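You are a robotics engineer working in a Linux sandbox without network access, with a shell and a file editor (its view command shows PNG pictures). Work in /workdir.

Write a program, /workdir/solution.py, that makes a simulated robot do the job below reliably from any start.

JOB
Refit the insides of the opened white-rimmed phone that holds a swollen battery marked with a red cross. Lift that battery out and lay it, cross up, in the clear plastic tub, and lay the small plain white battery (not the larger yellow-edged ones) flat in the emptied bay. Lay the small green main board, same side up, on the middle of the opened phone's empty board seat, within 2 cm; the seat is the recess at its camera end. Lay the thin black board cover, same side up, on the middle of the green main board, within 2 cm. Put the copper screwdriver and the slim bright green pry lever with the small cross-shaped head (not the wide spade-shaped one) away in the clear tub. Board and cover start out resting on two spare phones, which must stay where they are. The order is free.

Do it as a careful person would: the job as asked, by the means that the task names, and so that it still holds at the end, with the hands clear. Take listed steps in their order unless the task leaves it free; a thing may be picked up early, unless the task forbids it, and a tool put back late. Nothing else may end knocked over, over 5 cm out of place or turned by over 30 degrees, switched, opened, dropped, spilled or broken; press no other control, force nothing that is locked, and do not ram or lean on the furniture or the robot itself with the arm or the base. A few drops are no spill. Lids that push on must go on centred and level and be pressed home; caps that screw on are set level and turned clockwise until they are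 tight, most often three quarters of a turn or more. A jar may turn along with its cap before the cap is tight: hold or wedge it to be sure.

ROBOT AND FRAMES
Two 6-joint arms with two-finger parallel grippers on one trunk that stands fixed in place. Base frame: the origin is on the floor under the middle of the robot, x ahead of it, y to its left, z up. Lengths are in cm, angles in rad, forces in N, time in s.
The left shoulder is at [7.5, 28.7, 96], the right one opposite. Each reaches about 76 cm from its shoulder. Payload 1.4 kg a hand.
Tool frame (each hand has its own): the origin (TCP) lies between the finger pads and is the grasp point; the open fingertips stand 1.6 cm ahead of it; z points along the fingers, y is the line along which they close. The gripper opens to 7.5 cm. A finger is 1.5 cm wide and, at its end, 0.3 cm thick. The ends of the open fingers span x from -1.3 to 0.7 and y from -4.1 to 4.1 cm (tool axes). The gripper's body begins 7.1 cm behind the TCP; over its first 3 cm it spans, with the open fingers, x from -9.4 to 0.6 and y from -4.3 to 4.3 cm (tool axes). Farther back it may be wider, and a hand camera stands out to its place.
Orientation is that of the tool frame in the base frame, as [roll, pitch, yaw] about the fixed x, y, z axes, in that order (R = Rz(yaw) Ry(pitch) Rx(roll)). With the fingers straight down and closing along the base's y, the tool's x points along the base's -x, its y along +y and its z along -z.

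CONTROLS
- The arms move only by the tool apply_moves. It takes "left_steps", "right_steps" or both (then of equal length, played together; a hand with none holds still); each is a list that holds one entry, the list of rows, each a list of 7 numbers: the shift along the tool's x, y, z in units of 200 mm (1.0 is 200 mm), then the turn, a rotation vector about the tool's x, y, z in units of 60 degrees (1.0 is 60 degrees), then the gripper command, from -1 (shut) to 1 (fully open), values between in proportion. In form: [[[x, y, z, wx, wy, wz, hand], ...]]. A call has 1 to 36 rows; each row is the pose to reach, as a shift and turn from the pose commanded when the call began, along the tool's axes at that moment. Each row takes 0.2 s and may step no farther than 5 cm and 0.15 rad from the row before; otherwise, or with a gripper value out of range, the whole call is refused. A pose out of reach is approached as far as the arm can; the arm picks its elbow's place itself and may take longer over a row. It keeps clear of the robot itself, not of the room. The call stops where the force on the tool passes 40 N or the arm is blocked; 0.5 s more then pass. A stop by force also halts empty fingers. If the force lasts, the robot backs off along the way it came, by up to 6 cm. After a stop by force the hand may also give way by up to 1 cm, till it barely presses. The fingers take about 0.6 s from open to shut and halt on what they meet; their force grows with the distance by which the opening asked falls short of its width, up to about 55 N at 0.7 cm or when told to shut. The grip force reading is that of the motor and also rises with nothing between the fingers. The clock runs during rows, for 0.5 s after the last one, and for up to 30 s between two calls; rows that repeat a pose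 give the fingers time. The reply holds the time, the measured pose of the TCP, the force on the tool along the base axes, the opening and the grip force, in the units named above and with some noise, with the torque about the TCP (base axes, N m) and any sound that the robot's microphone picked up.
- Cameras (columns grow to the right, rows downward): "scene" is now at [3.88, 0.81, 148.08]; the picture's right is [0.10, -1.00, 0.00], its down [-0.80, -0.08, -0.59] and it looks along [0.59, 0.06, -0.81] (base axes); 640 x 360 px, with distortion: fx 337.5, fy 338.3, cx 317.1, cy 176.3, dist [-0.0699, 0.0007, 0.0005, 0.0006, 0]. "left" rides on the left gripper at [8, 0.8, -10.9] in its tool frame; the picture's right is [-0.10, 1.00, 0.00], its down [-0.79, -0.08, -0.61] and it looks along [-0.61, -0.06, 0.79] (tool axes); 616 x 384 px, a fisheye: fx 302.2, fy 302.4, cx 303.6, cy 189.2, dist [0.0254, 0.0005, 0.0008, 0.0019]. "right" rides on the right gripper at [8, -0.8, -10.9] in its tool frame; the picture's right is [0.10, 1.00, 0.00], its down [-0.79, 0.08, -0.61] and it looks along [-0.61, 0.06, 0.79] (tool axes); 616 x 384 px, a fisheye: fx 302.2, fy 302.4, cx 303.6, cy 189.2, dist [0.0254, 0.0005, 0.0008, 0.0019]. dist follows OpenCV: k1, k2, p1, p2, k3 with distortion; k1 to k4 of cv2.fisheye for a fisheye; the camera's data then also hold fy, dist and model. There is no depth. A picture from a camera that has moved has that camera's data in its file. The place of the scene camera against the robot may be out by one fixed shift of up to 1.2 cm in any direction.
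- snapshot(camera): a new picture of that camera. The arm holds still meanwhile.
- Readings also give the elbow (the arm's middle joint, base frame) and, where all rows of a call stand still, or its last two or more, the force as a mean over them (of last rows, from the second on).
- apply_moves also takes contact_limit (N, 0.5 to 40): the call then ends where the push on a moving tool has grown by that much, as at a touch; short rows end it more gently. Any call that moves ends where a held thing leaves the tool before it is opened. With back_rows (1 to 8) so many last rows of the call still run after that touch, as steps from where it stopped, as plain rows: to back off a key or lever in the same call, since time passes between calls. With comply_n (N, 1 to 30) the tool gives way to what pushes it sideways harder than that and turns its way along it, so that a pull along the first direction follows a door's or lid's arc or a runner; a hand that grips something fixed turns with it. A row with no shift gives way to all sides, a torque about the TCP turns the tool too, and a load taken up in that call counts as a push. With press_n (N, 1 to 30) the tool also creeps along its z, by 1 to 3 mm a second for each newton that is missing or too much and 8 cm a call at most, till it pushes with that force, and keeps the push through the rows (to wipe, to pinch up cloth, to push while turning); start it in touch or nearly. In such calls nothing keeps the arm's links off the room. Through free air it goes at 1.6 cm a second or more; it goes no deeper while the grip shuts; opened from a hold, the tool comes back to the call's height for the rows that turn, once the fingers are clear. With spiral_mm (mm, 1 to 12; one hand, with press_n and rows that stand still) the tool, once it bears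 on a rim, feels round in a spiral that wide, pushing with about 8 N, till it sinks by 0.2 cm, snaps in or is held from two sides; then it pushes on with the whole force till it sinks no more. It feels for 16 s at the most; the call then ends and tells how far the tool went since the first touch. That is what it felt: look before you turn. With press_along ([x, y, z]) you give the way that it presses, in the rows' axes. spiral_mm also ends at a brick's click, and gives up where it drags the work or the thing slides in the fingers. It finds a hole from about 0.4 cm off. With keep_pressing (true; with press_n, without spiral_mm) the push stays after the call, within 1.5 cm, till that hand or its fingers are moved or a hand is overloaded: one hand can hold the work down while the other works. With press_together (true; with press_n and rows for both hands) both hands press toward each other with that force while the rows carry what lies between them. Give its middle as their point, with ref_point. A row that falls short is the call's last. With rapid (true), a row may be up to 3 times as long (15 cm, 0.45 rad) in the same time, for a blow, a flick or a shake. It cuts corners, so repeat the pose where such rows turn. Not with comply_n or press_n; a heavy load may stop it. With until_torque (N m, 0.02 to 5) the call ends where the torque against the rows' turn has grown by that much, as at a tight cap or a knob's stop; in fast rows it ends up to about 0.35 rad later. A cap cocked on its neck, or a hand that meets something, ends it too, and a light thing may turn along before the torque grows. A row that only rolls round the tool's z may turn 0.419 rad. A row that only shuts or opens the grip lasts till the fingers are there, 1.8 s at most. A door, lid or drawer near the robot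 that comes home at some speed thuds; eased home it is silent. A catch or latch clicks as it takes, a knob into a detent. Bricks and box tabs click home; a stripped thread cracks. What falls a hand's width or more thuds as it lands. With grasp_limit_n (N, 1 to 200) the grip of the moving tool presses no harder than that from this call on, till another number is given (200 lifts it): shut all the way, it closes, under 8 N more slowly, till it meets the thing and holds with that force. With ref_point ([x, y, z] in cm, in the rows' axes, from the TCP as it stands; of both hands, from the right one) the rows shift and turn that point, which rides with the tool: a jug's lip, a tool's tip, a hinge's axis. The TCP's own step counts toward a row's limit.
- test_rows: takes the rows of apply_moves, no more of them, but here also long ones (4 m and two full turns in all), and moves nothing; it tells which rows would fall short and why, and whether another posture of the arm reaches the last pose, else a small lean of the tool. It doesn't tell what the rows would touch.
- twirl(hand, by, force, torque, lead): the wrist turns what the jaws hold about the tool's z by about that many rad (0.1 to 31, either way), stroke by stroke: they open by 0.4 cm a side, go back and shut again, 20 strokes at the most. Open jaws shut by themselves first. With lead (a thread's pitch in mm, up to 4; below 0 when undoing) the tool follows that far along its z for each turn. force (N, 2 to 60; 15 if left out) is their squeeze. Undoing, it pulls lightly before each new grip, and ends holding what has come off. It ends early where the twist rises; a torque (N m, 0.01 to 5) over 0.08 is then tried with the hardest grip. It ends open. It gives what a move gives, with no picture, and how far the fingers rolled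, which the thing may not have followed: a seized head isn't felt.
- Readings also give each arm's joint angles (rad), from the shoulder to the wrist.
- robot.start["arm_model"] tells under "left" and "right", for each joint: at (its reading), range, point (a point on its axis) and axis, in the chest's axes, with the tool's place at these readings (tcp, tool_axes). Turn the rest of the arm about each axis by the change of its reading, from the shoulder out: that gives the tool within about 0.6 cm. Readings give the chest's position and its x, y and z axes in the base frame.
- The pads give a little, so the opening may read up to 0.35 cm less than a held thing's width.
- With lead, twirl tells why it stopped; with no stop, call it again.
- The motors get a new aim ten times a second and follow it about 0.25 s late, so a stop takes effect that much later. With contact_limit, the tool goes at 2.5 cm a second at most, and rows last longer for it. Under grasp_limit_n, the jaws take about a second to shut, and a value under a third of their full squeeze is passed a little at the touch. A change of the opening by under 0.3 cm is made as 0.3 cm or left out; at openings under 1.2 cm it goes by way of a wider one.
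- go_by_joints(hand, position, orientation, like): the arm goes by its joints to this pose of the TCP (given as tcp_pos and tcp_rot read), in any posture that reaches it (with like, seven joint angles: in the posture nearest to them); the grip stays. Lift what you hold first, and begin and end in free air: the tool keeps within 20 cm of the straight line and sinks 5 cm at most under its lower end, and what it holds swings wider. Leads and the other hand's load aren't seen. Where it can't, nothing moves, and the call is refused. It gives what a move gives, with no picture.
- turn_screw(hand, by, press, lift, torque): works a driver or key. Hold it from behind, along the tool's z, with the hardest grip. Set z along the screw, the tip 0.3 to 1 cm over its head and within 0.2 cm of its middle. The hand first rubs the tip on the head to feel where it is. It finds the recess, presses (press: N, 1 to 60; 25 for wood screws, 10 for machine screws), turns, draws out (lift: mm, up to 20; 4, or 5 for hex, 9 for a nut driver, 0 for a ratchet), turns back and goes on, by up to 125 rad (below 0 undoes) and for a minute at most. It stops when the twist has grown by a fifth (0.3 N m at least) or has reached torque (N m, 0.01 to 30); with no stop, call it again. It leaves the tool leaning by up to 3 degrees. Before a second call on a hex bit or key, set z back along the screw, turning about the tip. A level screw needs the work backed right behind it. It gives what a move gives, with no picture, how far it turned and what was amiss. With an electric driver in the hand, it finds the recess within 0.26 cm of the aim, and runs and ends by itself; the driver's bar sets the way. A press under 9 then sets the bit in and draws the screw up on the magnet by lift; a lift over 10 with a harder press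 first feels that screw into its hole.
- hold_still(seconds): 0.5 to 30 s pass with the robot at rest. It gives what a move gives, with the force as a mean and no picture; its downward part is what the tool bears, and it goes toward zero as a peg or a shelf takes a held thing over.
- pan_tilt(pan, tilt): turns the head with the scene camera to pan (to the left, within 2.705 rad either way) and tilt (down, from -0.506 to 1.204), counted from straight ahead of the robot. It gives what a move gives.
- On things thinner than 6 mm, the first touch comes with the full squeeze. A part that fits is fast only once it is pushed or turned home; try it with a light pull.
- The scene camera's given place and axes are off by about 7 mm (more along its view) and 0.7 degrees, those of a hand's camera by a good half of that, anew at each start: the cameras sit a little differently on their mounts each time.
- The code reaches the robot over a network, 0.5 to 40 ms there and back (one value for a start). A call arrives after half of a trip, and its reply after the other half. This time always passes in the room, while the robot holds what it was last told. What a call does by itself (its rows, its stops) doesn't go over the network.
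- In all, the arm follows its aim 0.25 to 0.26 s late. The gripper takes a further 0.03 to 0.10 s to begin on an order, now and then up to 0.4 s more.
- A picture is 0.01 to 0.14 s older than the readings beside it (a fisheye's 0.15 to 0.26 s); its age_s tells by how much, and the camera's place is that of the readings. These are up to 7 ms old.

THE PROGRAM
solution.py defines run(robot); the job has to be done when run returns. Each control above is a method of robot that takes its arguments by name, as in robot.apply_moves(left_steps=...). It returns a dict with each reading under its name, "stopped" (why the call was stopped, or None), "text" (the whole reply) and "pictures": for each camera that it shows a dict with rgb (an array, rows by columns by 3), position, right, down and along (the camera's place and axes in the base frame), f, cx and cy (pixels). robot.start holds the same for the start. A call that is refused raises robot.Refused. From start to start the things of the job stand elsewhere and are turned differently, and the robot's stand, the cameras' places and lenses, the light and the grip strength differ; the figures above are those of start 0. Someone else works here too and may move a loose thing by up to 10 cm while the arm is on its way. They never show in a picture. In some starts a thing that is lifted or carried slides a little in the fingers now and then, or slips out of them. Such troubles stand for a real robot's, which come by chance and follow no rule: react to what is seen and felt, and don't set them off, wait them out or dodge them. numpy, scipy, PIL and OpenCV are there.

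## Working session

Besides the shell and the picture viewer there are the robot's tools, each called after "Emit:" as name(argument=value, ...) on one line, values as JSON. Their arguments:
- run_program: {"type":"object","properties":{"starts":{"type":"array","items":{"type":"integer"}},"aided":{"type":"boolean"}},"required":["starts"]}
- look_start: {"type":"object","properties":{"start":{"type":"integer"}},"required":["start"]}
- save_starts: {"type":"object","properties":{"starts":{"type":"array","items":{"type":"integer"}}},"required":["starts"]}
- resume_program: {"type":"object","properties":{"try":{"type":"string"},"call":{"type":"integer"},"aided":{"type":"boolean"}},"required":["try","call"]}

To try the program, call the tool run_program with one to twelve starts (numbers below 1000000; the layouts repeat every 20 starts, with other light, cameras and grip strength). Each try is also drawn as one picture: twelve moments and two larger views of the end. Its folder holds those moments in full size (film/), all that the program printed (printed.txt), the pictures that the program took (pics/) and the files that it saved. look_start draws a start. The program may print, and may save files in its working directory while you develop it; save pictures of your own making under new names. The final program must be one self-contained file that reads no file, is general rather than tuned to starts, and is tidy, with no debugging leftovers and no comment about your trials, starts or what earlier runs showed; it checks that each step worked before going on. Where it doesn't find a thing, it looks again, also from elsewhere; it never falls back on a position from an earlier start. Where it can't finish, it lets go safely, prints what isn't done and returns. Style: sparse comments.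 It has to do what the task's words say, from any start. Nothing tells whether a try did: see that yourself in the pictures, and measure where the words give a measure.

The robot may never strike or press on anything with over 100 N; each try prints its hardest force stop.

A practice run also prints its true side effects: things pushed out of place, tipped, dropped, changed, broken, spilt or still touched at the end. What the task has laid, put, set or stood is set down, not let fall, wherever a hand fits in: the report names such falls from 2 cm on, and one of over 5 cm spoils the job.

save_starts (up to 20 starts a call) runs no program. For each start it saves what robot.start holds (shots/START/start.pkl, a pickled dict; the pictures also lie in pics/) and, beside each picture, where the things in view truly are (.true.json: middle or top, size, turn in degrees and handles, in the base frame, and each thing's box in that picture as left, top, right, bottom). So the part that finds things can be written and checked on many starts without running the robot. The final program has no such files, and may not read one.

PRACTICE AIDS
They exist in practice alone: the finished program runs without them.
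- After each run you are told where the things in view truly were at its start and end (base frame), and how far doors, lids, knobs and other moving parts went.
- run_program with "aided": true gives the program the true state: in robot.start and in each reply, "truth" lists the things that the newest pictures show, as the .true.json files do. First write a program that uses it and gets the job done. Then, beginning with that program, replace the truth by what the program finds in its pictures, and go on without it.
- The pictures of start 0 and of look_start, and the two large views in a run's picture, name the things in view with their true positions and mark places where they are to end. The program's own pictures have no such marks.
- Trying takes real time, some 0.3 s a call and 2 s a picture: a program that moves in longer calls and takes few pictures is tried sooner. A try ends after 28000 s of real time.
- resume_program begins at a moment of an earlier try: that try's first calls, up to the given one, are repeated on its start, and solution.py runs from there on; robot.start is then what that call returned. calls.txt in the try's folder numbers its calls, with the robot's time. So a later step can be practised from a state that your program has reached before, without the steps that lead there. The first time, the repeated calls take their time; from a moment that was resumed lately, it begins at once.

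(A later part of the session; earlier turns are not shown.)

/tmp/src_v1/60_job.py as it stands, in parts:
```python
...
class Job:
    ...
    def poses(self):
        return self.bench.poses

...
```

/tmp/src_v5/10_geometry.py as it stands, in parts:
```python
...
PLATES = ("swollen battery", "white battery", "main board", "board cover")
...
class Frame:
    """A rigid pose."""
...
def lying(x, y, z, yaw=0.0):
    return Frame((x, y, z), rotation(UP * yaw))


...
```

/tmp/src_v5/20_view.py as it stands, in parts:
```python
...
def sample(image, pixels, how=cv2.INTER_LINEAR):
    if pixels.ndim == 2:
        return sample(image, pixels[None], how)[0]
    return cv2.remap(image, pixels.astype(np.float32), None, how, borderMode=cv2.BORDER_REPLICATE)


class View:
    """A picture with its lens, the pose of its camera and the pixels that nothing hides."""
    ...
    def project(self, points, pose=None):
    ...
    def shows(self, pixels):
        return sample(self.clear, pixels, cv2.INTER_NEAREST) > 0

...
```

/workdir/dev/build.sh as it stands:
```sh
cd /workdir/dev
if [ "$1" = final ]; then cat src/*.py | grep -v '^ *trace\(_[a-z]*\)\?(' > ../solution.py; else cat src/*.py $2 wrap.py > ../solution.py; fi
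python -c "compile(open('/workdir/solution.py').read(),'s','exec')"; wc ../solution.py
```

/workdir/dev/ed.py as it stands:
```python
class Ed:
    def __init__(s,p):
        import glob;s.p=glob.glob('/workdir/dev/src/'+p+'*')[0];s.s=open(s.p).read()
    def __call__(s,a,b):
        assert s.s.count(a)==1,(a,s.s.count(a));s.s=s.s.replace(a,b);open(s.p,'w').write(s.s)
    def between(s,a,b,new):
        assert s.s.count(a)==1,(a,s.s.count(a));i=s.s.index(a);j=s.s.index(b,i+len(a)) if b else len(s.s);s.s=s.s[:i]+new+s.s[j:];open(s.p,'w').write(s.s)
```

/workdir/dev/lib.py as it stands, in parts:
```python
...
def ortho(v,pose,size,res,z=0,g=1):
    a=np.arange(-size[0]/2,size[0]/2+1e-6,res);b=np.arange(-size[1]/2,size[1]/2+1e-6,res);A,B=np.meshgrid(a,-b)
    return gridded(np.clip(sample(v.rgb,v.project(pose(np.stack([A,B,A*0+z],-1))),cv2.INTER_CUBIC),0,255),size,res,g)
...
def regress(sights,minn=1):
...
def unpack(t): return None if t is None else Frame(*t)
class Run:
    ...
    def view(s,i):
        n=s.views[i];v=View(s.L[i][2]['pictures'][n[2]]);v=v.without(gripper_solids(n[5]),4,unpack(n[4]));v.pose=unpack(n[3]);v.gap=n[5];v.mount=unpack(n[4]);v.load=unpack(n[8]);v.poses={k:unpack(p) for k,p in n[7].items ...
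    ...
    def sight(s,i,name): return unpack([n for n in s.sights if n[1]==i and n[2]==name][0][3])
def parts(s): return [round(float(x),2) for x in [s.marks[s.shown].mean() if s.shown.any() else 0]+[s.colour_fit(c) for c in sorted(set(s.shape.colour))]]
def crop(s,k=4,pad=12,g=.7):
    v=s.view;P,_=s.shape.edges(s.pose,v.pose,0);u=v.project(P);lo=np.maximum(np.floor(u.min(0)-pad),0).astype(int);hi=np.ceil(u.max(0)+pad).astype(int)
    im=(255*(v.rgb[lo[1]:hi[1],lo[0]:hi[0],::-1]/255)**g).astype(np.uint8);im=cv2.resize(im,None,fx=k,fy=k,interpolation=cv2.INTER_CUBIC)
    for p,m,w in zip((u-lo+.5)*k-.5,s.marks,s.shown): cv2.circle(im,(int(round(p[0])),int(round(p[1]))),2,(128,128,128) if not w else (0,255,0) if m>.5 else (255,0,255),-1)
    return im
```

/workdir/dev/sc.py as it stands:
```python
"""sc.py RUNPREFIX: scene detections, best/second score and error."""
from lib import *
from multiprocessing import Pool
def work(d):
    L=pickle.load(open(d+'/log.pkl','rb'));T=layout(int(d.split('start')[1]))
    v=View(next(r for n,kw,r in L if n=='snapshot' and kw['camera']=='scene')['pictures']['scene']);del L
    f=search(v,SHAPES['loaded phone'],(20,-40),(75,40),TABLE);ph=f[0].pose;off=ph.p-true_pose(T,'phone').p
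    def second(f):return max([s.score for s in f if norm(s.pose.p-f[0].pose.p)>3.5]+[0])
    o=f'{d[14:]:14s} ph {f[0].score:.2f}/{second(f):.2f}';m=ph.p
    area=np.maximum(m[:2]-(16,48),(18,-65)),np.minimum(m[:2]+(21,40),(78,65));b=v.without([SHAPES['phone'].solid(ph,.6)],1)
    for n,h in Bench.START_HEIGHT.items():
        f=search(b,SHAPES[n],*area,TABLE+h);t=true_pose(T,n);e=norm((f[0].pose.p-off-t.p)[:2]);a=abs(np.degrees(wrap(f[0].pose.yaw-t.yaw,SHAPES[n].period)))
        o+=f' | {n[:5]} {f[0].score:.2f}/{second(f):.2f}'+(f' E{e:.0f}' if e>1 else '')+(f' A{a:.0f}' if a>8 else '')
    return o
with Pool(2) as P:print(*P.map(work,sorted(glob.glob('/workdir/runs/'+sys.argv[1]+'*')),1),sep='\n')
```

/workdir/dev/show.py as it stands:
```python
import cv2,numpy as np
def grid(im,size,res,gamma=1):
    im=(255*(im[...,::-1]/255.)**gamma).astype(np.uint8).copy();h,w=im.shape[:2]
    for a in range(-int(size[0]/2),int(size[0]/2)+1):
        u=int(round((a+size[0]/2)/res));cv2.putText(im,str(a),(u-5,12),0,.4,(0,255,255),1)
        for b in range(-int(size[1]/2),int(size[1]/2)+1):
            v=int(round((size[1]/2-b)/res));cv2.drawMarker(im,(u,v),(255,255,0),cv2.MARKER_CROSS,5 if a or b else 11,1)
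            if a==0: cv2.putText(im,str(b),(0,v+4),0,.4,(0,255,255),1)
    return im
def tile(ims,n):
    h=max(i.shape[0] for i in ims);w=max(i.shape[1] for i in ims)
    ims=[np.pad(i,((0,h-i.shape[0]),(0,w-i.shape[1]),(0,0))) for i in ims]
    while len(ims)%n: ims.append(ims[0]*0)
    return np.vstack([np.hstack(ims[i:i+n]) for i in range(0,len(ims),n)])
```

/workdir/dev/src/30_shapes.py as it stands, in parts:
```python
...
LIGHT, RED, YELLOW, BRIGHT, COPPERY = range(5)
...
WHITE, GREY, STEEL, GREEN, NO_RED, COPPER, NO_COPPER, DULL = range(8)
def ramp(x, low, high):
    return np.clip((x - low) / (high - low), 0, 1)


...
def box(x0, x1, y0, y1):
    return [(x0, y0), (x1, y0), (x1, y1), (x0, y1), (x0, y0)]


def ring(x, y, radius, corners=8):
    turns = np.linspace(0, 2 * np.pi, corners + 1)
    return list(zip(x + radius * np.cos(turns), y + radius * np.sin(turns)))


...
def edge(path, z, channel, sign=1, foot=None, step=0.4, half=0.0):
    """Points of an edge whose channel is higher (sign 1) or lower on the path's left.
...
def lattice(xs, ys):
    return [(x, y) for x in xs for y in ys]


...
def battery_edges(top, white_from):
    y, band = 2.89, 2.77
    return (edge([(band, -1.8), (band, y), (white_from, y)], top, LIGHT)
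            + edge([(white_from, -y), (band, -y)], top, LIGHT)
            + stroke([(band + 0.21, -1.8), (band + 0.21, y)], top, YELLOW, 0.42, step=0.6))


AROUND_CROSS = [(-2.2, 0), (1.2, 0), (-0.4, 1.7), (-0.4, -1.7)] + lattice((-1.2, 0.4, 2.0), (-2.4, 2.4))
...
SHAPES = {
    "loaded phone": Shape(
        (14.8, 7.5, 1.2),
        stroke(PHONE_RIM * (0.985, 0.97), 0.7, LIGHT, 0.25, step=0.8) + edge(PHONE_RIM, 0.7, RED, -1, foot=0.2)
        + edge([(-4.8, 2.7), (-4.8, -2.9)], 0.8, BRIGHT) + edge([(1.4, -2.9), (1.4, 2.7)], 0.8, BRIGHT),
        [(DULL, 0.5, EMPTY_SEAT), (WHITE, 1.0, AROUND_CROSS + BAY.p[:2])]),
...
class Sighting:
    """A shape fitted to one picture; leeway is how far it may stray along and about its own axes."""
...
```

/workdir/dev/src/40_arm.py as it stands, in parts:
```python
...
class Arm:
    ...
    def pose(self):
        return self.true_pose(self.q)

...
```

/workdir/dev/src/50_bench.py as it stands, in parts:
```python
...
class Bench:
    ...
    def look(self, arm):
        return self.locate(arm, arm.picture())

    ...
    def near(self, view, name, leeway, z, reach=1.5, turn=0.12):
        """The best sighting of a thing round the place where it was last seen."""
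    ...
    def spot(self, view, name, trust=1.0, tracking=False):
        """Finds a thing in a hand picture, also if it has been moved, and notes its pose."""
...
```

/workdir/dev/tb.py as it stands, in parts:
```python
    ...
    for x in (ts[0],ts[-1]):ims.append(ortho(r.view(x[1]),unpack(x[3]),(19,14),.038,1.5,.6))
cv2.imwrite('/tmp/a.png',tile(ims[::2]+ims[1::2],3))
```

```bash
cd /workdir/dev; cat > ss.py <<'E'
"""ss.py name RUN:idx[:tag] ... crops of logged sightings"""
from lib import *
name=sys.argv[1];ims=[];cache={}
for a in sys.argv[2:]:
    r,i,*tag=a.split(':');i=int(i)
    if r not in cache: cache={r:Run(r.replace('_','_start'))}
    R=cache[r];v=R.view(i);p=[n for n in R.sights if n[1]==i and n[2]==name and (not tag or n[5]==tag[0])][0]
    s=Sighting(v,SHAPES[name],unpack(p[3]),Sighting.LEVEL if name in PLATES else Sighting.FLAT)
    l=Sighting(v,s.shape,Sighting(v,s.shape,s.pose,Sighting.LOOSE).pose,Sighting.LOOSE)
    print(a,round(p[4],2),round(s.score,2),round(s.seen,2),parts(s),s.pose.p,'loose',round(l.score,2),parts(l),round(np.degrees(l.pose.tilt),1));im=crop(s,3,20);k=420/im.shape[0];ims.append(cv2.resize(im,None,fx=k,fy=k))
rows=[np.hstack(ims[i:i+4]) for i in range(0,len(ims),4)];w=max(r.shape[1] for r in rows)
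cv2.imwrite('/tmp/a.png',np.vstack([np.pad(r,((0,0),(0,w-r.shape[1]),(0,0))) for r in rows]))
E
python ss.py 'white battery' 017_52:127:wide 017_52:134:wide 017_52:140:near 017_52:156:near 017_43:158 017_43:165 017_48:170:near 017_48:170:wide
```

```text
017_52:127:wide 0.06 0.0 1.0 [0.42, 1.0, 1.0] [34.13  4.51 76.38] loose 0.18 [0.49, 1.0, 1.0] 3.6
017_52:134:wide 0.45 0.44 1.0 [0.45, 0.99, 1.0] [40.64  6.   76.21] loose 0.44 [0.45, 0.99, 1.0] 0.2
017_52:140:near 0.37 0.25 0.92 [0.53, 1.0, 1.0] [34.05  4.52 76.65] loose 0.55 [0.6, 1.0, 1.0] 3.0
017_52:156:near 0.18 0.13 0.86 [0.61, 1.0, 1.0] [34.08  4.53 76.53] loose 0.68 [0.69, 1.0, 1.0] 3.3
017_43:158 0.24 0.24 0.82 [0.66, 1.0, 1.0] [51.7   0.51 76.46] loose 0.74 [0.75, 1.0, 1.0] 2.9
017_43:165 0.33 0.23 0.82 [0.64, 1.0, 1.0] [51.68  0.51 76.48] loose 0.71 [0.72, 1.0, 1.0] 2.8
017_48:170:near 0.21 0.18 0.94 [0.57, 1.0, 1.0] [44.6   0.   76.88] loose 0.01 [0.67, 1.0, 1.0] 4.2
017_48:170:wide 0.54 0.5 1.0 [0.6, 0.83, 1.0] [51.53  0.8  76.1 ] loose 0.54 [0.64, 0.83, 1.0] 0.5
```

View /tmp/a.png

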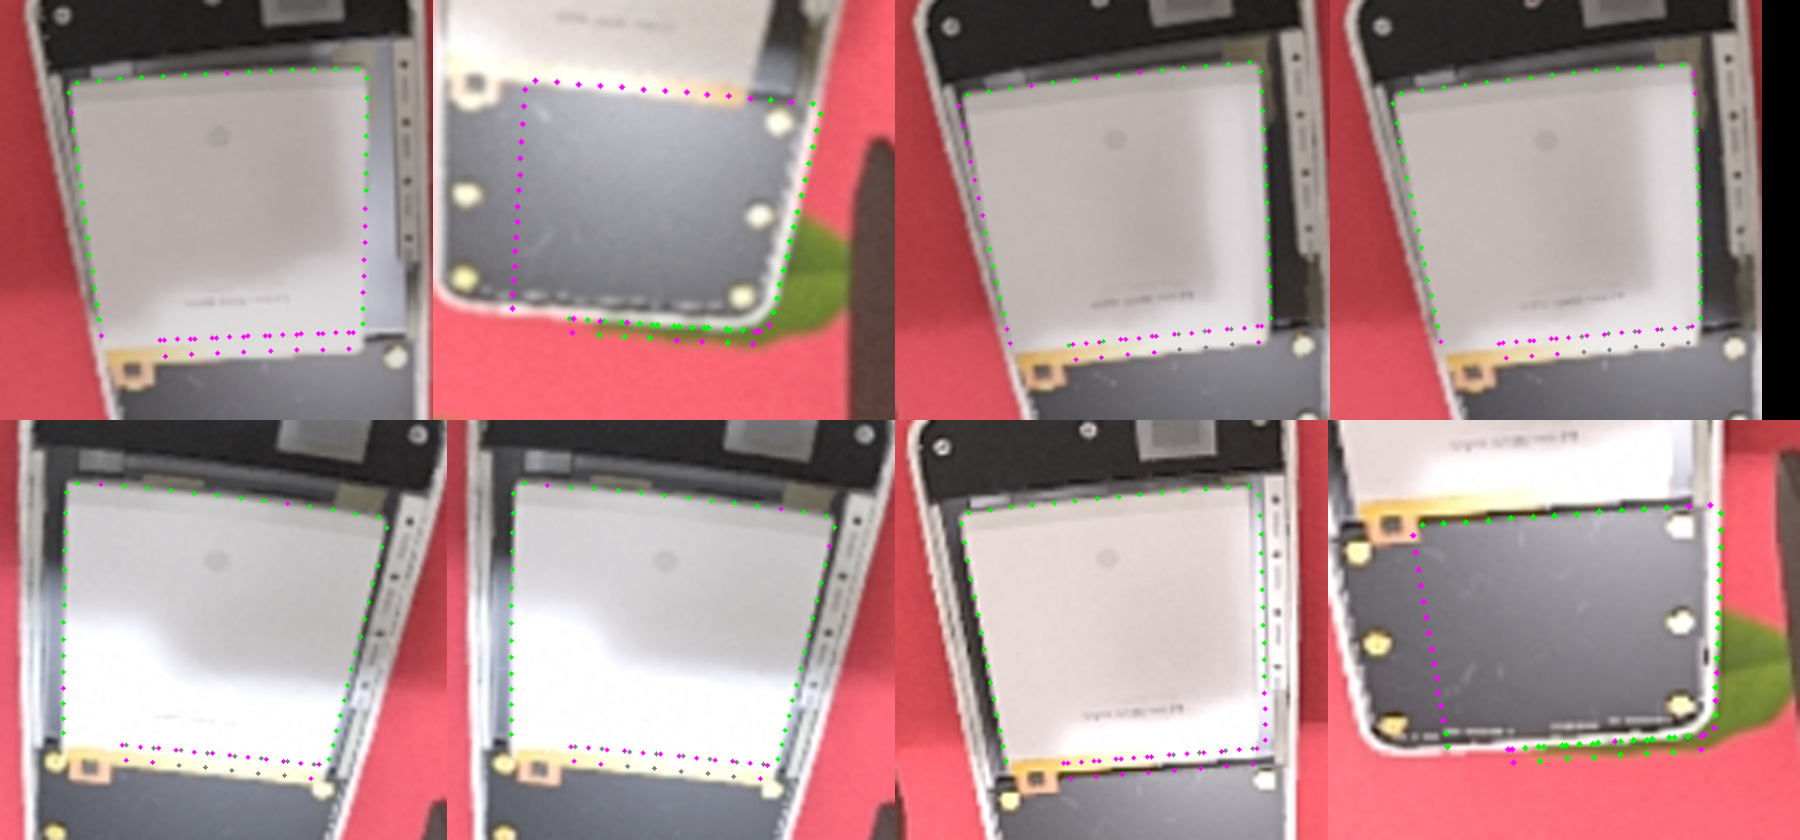

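```bash
cd /workdir/dev; PYTHONPATH=. python - <<'E'
from ed import Ed
e=Ed('30')
e('''        glare = (self.shape.channel == YELLOW) & (sample(self.view.rgb, pixels - 1.5 * across).min(-1) > 215)
        return points, across, offset, strength, self.view.shows(pixels) & ~(glare & self.view.fisheye)
''','''        return points, across, offset, strength, self.view.shows(pixels)
''')
E
cat > wb.py <<'E'
from lib import *
from multiprocessing import Pool
def work(d):
    R=Run(d.split('/')[-1]);out=[]
    for n in R.sights:
        if n[2]=='white battery' and n[4]>.62:
            v=R.view(n[1]);p=unpack(n[3]);px=v.project(p(np.c_[np.array(AROUND_CROSS),np.full(10,.4)]));c=sample(v.rgb,px)[v.shows(px)]
            px=v.project(p([(2.98,y,.4) for y in np.linspace(-1.5,2.5,6)]));b=sample(v.rgb,px)[v.shows(px)]
            if len(c) and len(b): out.append((R.name,n[1],np.median(c.min(1)),np.percentile(v.rgb.max(-1),99),np.percentile(v.rgb.max(-1),90),np.median(b,0)))
    v=View(R.L[4][2]['pictures']['scene']);p=R.view(min(R.views)).poses['white battery'];c=sample(v.rgb,v.project(p(np.c_[np.array(AROUND_CROSS),np.full(10,.4)])))
    b=sample(v.rgb,v.project(p([(2.98,y,.4) for y in np.linspace(-1.5,2.5,6)])))
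    return out,(np.median(c.min(1)),np.percentile(v.rgb.max(-1),99),np.median(b,0))
with Pool(2) as P:A=P.map(work,[d for d in sorted(glob.glob('/workdir/runs/01[3457]_*')) if '015_start43' not in d],1)
for o,s in A:
    a=np.array([x[2:5] for x in o]);b=np.array([x[5] for x in o])
    print(o[0][0],len(o),'body',a[:,0].min().round(),np.median(a[:,0]).round(),'white',a[:,1].min(),a[:,1].max(),'ratio',(a[:,0]/a[:,1]).min().round(2),'band g/r',(b[:,1]/b[:,0]).min().round(2),(b[:,1]/b[:,0]).max().round(2),'r/white',(b[:,0]/a[:,1]).min().round(2),'scene',s[0].round(),s[1],s[2].round())
E
python wb.py
```

```text
013_start0 13 body 146.0 163.0 white 223.0 255.0 ratio 0.58 band g/r 0.74 0.78 r/white 0.65 scene 250.0 248.0 [197. 168. 115.]
013_start13 13 body 106.0 178.0 white 250.0 255.0 ratio 0.41 band g/r 0.65 0.84 r/white 0.39 scene 228.0 249.0 [200. 163. 120.]
013_start14 11 body 96.0 221.0 white 249.0 255.0 ratio 0.38 band g/r 0.66 0.88 r/white 0.34 scene 235.0 254.0 [166. 135.  95.]
013_start16 13 body 94.0 155.0 white 190.0 221.0 ratio 0.48 band g/r 0.66 0.77 r/white 0.42 scene 251.0 254.0 [205. 180. 133.]
013_start2 17 body 122.0 169.0 white 235.0 255.0 ratio 0.48 band g/r 0.68 0.84 r/white 0.34 scene 207.0 228.0 [168. 140. 102.]
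013_start21 10 body 132.0 152.0 white 241.0 255.0 ratio 0.52 band g/r 0.66 0.84 r/white 0.47 scene 200.0 227.0 [173. 140.  99.]
013_start3 17 body 115.0 140.0 white 226.0 255.0 ratio 0.45 band g/r 0.68 0.85 r/white 0.38 scene 224.0 228.0 [139. 112.  73.]
013_start9 10 body 108.0 182.0 white 240.0 255.0 ratio 0.42 band g/r 0.7 0.75 r/white 0.75 scene 247.0 255.0 [180. 147. 105.]
014_start40 10 body 129.0 188.0 white 212.0 255.0 ratio 0.53 band g/r 0.77 0.82 r/white 0.79 scene 254.0 253.0 [197. 172. 124.]
014_start41 20 body 118.0 192.0 white 226.0 255.0 ratio 0.51 band g/r 0.64 0.79 r/white 0.39 scene 228.0 247.0 [200. 169. 122.]
014_start44 9 body 131.0 163.0 white 237.0 255.0 ratio 0.51 band g/r 0.72 0.94 r/white 0.59 scene 244.0 255.0 [191. 152. 100.]
014_start45 17 body 102.0 154.0 white 236.0 255.0 ratio 0.4 band g/r 0.64 0.84 r/white 0.37 scene 254.0 254.0 [185. 157. 108.]
014_start46 35 body 111.0 165.0 white 223.0 255.0 ratio 0.49 band g/r 0.72 0.9 r/white 0.56 scene 247.0 249.0 [208. 179. 135.]
014_start47 9 body 129.0 153.0 white 220.0 254.0 ratio 0.54 band g/r 0.69 0.75 r/white 0.48 scene 232.0 249.0 [172. 146. 104.]
014_start48 17 body 108.0 130.0 white 248.0 255.0 ratio 0.43 band g/r 0.65 0.71 r/white 0.39 scene 230.0 239.0 [185. 158. 118.]
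014_start49 34 body 113.0 162.0 white 223.0 255.0 ratio 0.45 band g/r 0.65 0.99 r/white 0.18 scene 250.0 252.0 [133. 103.  59.]
014_start50 10 body 117.0 169.0 white 216.0 252.0 ratio 0.47 band g/r 0.66 0.82 r/white 0.4 scene 234.0 251.0 [207. 175. 118.]
014_start54 7 body 135.0 174.0 white 218.0 240.0 ratio 0.56 band g/r 0.68 0.8 r/white 0.4 scene 235.0 247.0 [209. 184. 149.]
015_start42 21 body 136.0 194.0 white 241.0 255.0 ratio 0.54 band g/r 0.66 0.86 r/white 0.45 scene 201.0 225.0 [148. 117.  82.]
015_start51 10 body 114.0 160.0 white 223.0 255.0 ratio 0.47 band g/r 0.68 0.76 r/white 0.43 scene 239.0 249.0 [215. 183. 147.]
015_start52 16 body 116.0 148.0 white 195.0 255.0 ratio 0.49 band g/r 0.64 0.78 r/white 0.5 scene 232.0 243.0 [199. 168. 130.]
015_start53 10 body 111.0 182.0 white 255.0 255.0 ratio 0.44 band g/r 0.67 0.78 r/white 0.39 scene 220.0 222.0 [112.  87.  47.]
015_start55 18 body 128.0 177.0 white 232.0 255.0 ratio 0.51 band g/r 0.63 0.88 r/white 0.48 scene 241.0 248.0 [210. 177. 118.]
015_start56 15 body 105.0 155.0 white 227.0 255.0 ratio 0.44 band g/r 0.64 0.73 r/white 0.41 scene 228.0 249.0 [176. 145. 108.]
015_start57 17 body 117.0 187.0 white 254.0 255.0 ratio 0.46 band g/r 0.64 0.93 r/white 0.59 scene 225.0 233.0 [162. 135. 100.]
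015_start58 46 body 132.0 156.0 white 228.0 255.0 ratio 0.52 band g/r 0.66 0.89 r/white 0.5 scene 241.0 243.0 [219. 191. 135.]
015_start59 10 body 120.0 174.0 white 222.0 252.0 ratio 0.51 band g/r 0.65 0.97 r/white 0.5 scene 216.0 234.0 [200. 162. 107.]
017_start40 170 body 113.0 216.0 white 209.0 255.0 ratio 0.54 band g/r 0.71 0.84 r/white 0.72 scene 253.0 253.0 [202. 177. 134.]
017_start43 148 body 123.0 170.0 white 229.0 255.0 ratio 0.48 band g/r 0.69 1.0 r/white 0.43 scene 254.0 255.0 [199. 169. 126.]
017_start48 101 body 104.0 167.0 white 239.0 255.0 ratio 0.43 band g/r 0.63 1.0 r/white 0.36 scene 230.0 239.0 [176. 148. 102.]
017_start52 113 body 103.0 139.0 white 195.0 255.0 ratio 0.46 band g/r 0.63 0.99 r/white 0.44 scene 235.0 243.0 [205. 173. 124.]
```

```bash
cd /workdir/dev; python - <<'E'
from lib import *
ims=[]
for r,i in (('015_start58',152),('015_start58',117),('017_start52',140),('017_start48',170)):
    R=Run(r);v=R.view(i);p=R.sight(i,'white battery')
    ims.append(ortho(v,p@Frame((3,-1.5,0)),(3,4),.008,.4,.8))
cv2.imwrite('/tmp/a.png',np.hstack(ims))
E
```

```text
(no output)
```

View /tmp/a.png

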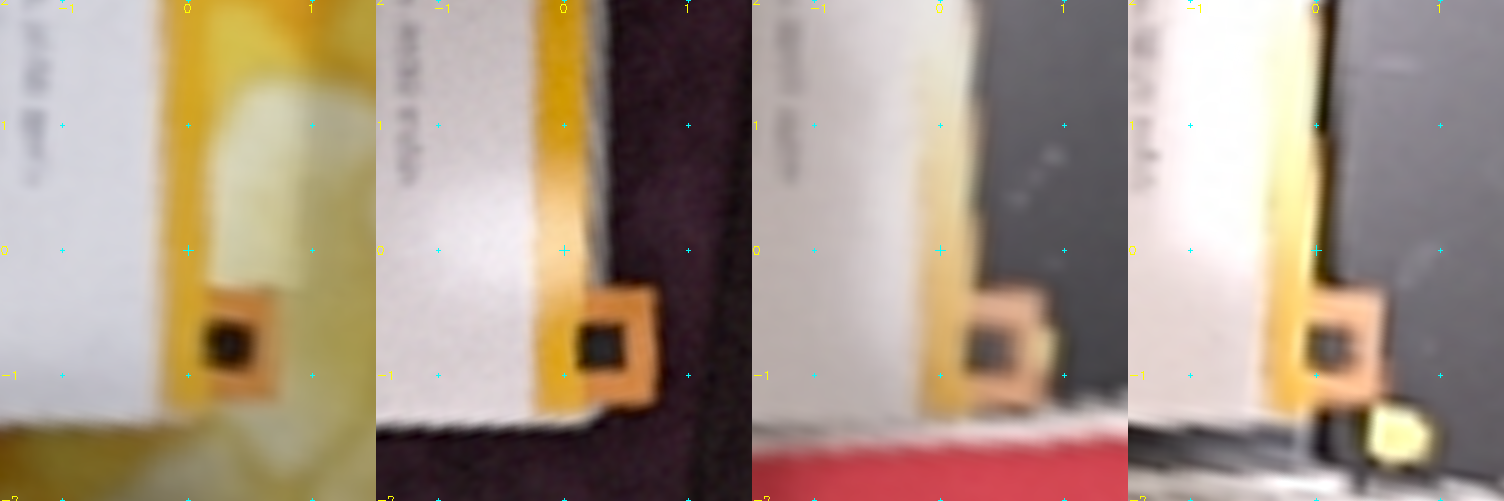

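```bash
cd /workdir/dev; PYTHONPATH=. python - <<'E'
from ed import Ed
e=Ed('30')
e('''        battery_edges(0.4, -3.21) + edge([(-3.21, 2.9), (-3.21, -2.9)], 0.4, LIGHT),
''','''        battery_edges(0.4, -3.21) + edge([(-3.21, 2.9), (-3.21, -2.9)], 0.4, LIGHT)
        + edge(box(3.13, 3.5, -2.45, -2.08), 0.45, BRIGHT, -1, step=0.12),
''')
e("telltale=YELLOW),","telltale=(YELLOW, BRIGHT)),")
e("telltale=LIGHT),","telltale=(LIGHT,)),")
e("slack=0.1, telltale=None","slack=0.1, telltale=()")
e("The edges of the channel telltale have","The edges in the telltale channels have")
e("(shape.channel == shape.telltale)]","np.isin(shape.channel, shape.telltale)]")
E
python - <<'E'
from lib import *
S=[]
for r in ('017_start40','017_start48','015_start58','014_start49','014_start46'):
    R=Run(r)
    for n in [n for n in R.sights if n[2]=='white battery' and n[4]>.75][::3]:
        S.append(Sighting(R.view(n[1]),SHAPES['white battery'],unpack(n[3]),Sighting.LOOSE))
print(len(S));regress(S)
E
python ss.py 'white battery' 017_52:127:wide 017_52:134:wide 017_52:140:near 017_52:156:near 017_43:158 017_43:165 017_48:170:near 017_48:170:wide
```

```text
88
  c0+1(2.77 0.55 0.40)n(1.0 0.0): d+0.00 z-0.00 f+0.00 s0.9 | c0+1(-0.22 2.89 0.40)n(0.0 1.0): d-0.00 z+0.00 f+0.00 s0.7 | c0+1(-0.22 -2.89 0.40)n(0.0 -1.0): d+0.00 z+0.00 f+0.00 s0.7
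  c2+1(2.98 0.55 0.40)n(1.0 0.0): d-0.02 z+0.02 f+0.00 s0.9 | c2+1(2.98 0.54 0.40)n(-1.0 0.0): d-0.03 z-0.01 f+0.00 s0.8 | c0+1(-3.21 -0.00 0.40)n(-1.0 0.0): d+0.00 z+0.00 f+0.00 s0.9
  c3-1(3.31 -2.45 0.45)n(0.0 -1.0): d-0.00 z+0.01 f+0.00 s0.9 | c3-1(3.50 -2.27 0.45)n(1.0 0.0): d+0.01 z-0.05 f+0.00 s0.9 | c3-1(3.31 -2.08 0.45)n(0.0 1.0): d+0.01 z-0.01 f+0.00 s0.9
  c3-1(3.13 -2.27 0.45)n(-1.0 0.0): d+0.00 z-0.04 f+0.00 s0.9
017_52:127:wide 0.06 0.46 1.0 [0.46, 1.0, 1.0] [34.06  4.53 76.68] loose 0.5 [0.5, 1.0, 1.0] 3.1
017_52:134:wide 0.45 0.24 1.0 [0.38, 0.99, 1.0] [40.68  6.01 76.16] loose 0.31 [0.4, 0.99, 1.0] 1.3
017_52:140:near 0.37 0.54 1.0 [0.54, 1.0, 1.0] [34.01  4.51 76.78] loose 0.62 [0.62, 1.0, 1.0] 2.9
017_52:156:near 0.18 0.59 1.0 [0.59, 1.0, 1.0] [34.03  4.52 76.74] loose 0.68 [0.68, 1.0, 1.0] 2.6
017_43:158 0.24 0.56 1.0 [0.56, 1.0, 1.0] [51.68  0.51 76.54] loose 0.73 [0.73, 1.0, 1.0] 3.0
017_43:165 0.33 0.57 1.0 [0.57, 1.0, 1.0] [51.64  0.5  76.59] loose 0.72 [0.72, 1.0, 1.0] 2.9
017_48:170:near 0.21 0.26 1.0 [0.49, 1.0, 1.0] [44.6   0.   76.89] loose 0.63 [0.63, 1.0, 1.0] 8.4
017_48:170:wide 0.54 0.4 1.0 [0.52, 0.83, 1.0] [51.55  0.8  76.08] loose 0.44 [0.55, 0.83, 1.0] 0.6
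```

```bash
cd /workdir/dev; PYTHONPATH=. python - <<'E'
from ed import Ed
e=Ed('30')
e("-2.45, -2.08), 0.45,","-2.45, -2.08), 0.42,")
e=Ed('50')
e("tilted.pose.tilt > 0.07","tilted.pose.tilt > 0.04")
E
cat >> lib.py <<'E'
def fake_bench(v):
    b=object.__new__(Bench);b.arms=[];b.poses=dict(v.poses);b.carriers={};b.seen_in={};b.spares=[];return b
E
python - <<'E'
from lib import *
for r,ii in (('017_start52',(127,134,140,143,156,159)),('017_start43',(158,165)),('017_start48',(170,)),('015_start58',(167,172))):
    R=Run(r)
    for i in ii:
        v=R.view(i);b=fake_bench(v);n='white battery';p=b.poses[n];b.poses[n]=lying(*p.p,p.yaw)
        for s in (b.near(v,n,Sighting.LEVEL,76.4),b.near(v,n,Sighting.LEVEL,76.4,11,np.pi)): print(r,i,round(s.score,2),s.pose.p,np.degrees([s.pose.yaw,s.pose.tilt]),end=' | ')
        print()
E
time python ev.py 015_start5 4 'white battery'
```

```text
017_start52 127 0.46 [34.06  4.52 76.69] [-2.2  0. ] | 017_start52 127 0.46 [34.08  4.53 76.65] [-2.33  0.  ] | 
017_start52 134 0.54 [34.08  4.56 76.54] [-2.51  0.  ] | 017_start52 134 0.55 [34.09  4.57 76.54] [-2.61  0.  ] | 
017_start52 140 0.56 [34.    4.51 76.81] [-2.  0.] | 017_start52 140 0.58 [33.99  4.5  76.84] [-2.  0.] | 
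017_start52 143 0.62 [34.17  4.52 76.46] [-2.85  3.26] | 017_start52 143 0.62 [34.18  4.52 76.46] [-2.86  3.28] | 
017_start52 156 0.58 [34.01  4.51 76.79] [-2.02  0.  ] | 017_start52 156 0.58 [34.01  4.51 76.79] [-2.02  0.  ] | 
017_start52 159 0.46 [34.06  4.51 76.71] [-2.32  0.  ] | 017_start52 159 0.46 [34.06  4.51 76.71] [-2.32  0.  ] | 
017_start43 158 0.74 [51.77  0.51 76.48] [1.24 2.99] | 017_start43 158 0.74 [51.77  0.51 76.48] [1.24 2.99] | 
017_start43 165 0.72 [51.75  0.52 76.49] [1.25 2.89] | 017_start43 165 0.72 [51.75  0.52 76.49] [1.25 2.89] | 
017_start48 170 0.57 [44.67 -0.01 76.56] [-1.46  0.  ] | 017_start48 170 0.57 [44.67 -0.01 76.56] [-1.48  0.  ] | 
015_start58 167 0.47 [46.15  9.72 76.58] [-0.32  0.  ] | 015_start58 167 0.48 [46.15  9.72 76.57] [-0.3  0. ] | 
015_start58 172 0.58 [46.14  9.74 76.62] [-0.44  0.  ] | 015_start58 172 0.58 [46.14  9.74 76.62] [-0.44  0.  ] | 
white battery 36 true [0.47 0.56 0.77 0.82 0.91] false [0.14 0.3  0.4  0.49] held [0.55 0.7  0.75]
    low 57:178 [0.56, 0.83, 1.0] 58:172 [0.55, 1.0, 1.0] 58:180 [0.57, 1.0, 1.0] 51:186 [0.75, 1.0, 1.0]
    high 58:172 [52.36 11.19 76.73] 57:6 [61.26 12.2  75.54] 56:52 [43.2  -1.16 76.28] 51:6 [57.34 14.34 75.36]
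real	0m53.528s
user	1m35.850s
sys	0m2.651s
```

```bash
cd /workdir/dev; PYTHONPATH=. python - <<'E'
from ed import Ed
e=Ed('30')
e("WHITE, GREY, STEEL, GREEN, NO_RED, COPPER, NO_COPPER, DULL = range(8)","WHITE, GREY, STEEL, GREEN, NO_GREEN, NO_RED, COPPER, NO_COPPER, DULL = range(9)")
e('''    return 2 * np.stack([
''','''    green = ramp((g - np.maximum(r, b)) / (g + 20), 0.1, 0.28)
    return 2 * np.stack([
''')
e('''        ramp((g - np.maximum(r, b)) / (g + 20), 0.1, 0.28),
''','''        green, 1 - green,
''')
e('''        + [(NO_RED, 0.4, [point]) for point in ring(-0.4, 0, 1.0, 24)], telltale''','''        + [(NO_RED, 0.4, [point]) for point in ring(-0.4, 0, 1.0, 24)]
        + [(NO_GREEN, 0.4, lattice([2.98], (-1.5, -0.2, 1.1, 2.4)))], telltale''')
e=Ed('50')
e('"white battery": 0.55','"white battery": 0.52')
e=Ed('60')
e("pose = bench.spot(bench.look(arm), name)\n","pose = bench.spot(bench.look(arm), name, trust=0.75 if name in bench.seen_in else 1)\n")
E
python ev.py 015_start5 4 'white battery'; python sc.py 014 | tail -12; sh build.sh
```

```text
white battery 36 true [0.47 0.56 0.77 0.82 0.91] false [0.13 0.26 0.34 0.41] held [0.55 0.7  0.75]
    low 57:178 [0.56, 0.83, 1.0, 1.0] 58:172 [0.55, 1.0, 1.0, 1.0] 58:180 [0.57, 1.0, 1.0, 1.0] 51:186 [0.75, 1.0, 1.0, 1.0]
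    high 57:6 [61.26 12.2  75.54] 56:52 [43.2  -1.16 76.28] 55:64 [59.78 -9.31 76.68] 52:75 [ 41.39 -10.51  76.65]
014_start40    ph 0.67/0.29 | tub 0.88/0.45 | white 0.65/0.11 | main  0.65/0.31 | board 0.63/0.42 | pry l 0.61/0.00
014_start41    ph 0.65/0.32 | tub 0.90/0.51 | white 0.63/0.09 | main  0.66/0.37 | board 0.70/0.38 | pry l 0.72/0.13
014_start44    ph 0.71/0.28 | tub 0.92/0.50 | white 0.71/0.16 | main  0.71/0.32 | board 0.70/0.43 | pry l 0.53/0.10
014_start45    ph 0.70/0.28 | tub 0.89/0.53 | white 0.71/0.20 | main  0.65/0.32 | board 0.58/0.38 | pry l 0.42/0.13
014_start46    ph 0.69/0.25 | tub 0.85/0.44 | white 0.60/0.09 | main  0.80/0.36 | board 0.61/0.36 | pry l 0.53/0.09
014_start47    ph 0.66/0.33 | tub 0.92/0.56 | white 0.69/0.15 | main  0.71/0.30 | board 0.68/0.40 | pry l 0.68/0.21
014_start48    ph 0.67/0.24 | tub 0.87/0.53 | white 0.73/0.36 | main  0.59/0.34 | board 0.66/0.40 | pry l 0.40/0.19 E1
014_start49    ph 0.61/0.27 | tub 0.85/0.42 | white 0.59/0.07 | main  0.68/0.23 | board 0.61/0.33 | pry l 0.59/0.10
014_start50    ph 0.68/0.35 | tub 0.89/0.64 | white 0.71/0.15 | main  0.66/0.37 | board 0.67/0.41 | pry l 0.68/0.11
014_start54    ph 0.73/0.30 | tub 0.84/0.55 | white 0.70/0.16 | main  0.70/0.44 | board 0.63/0.35 | pry l 0.55/0.11
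 1611  9480 77457 ../solution.py
```

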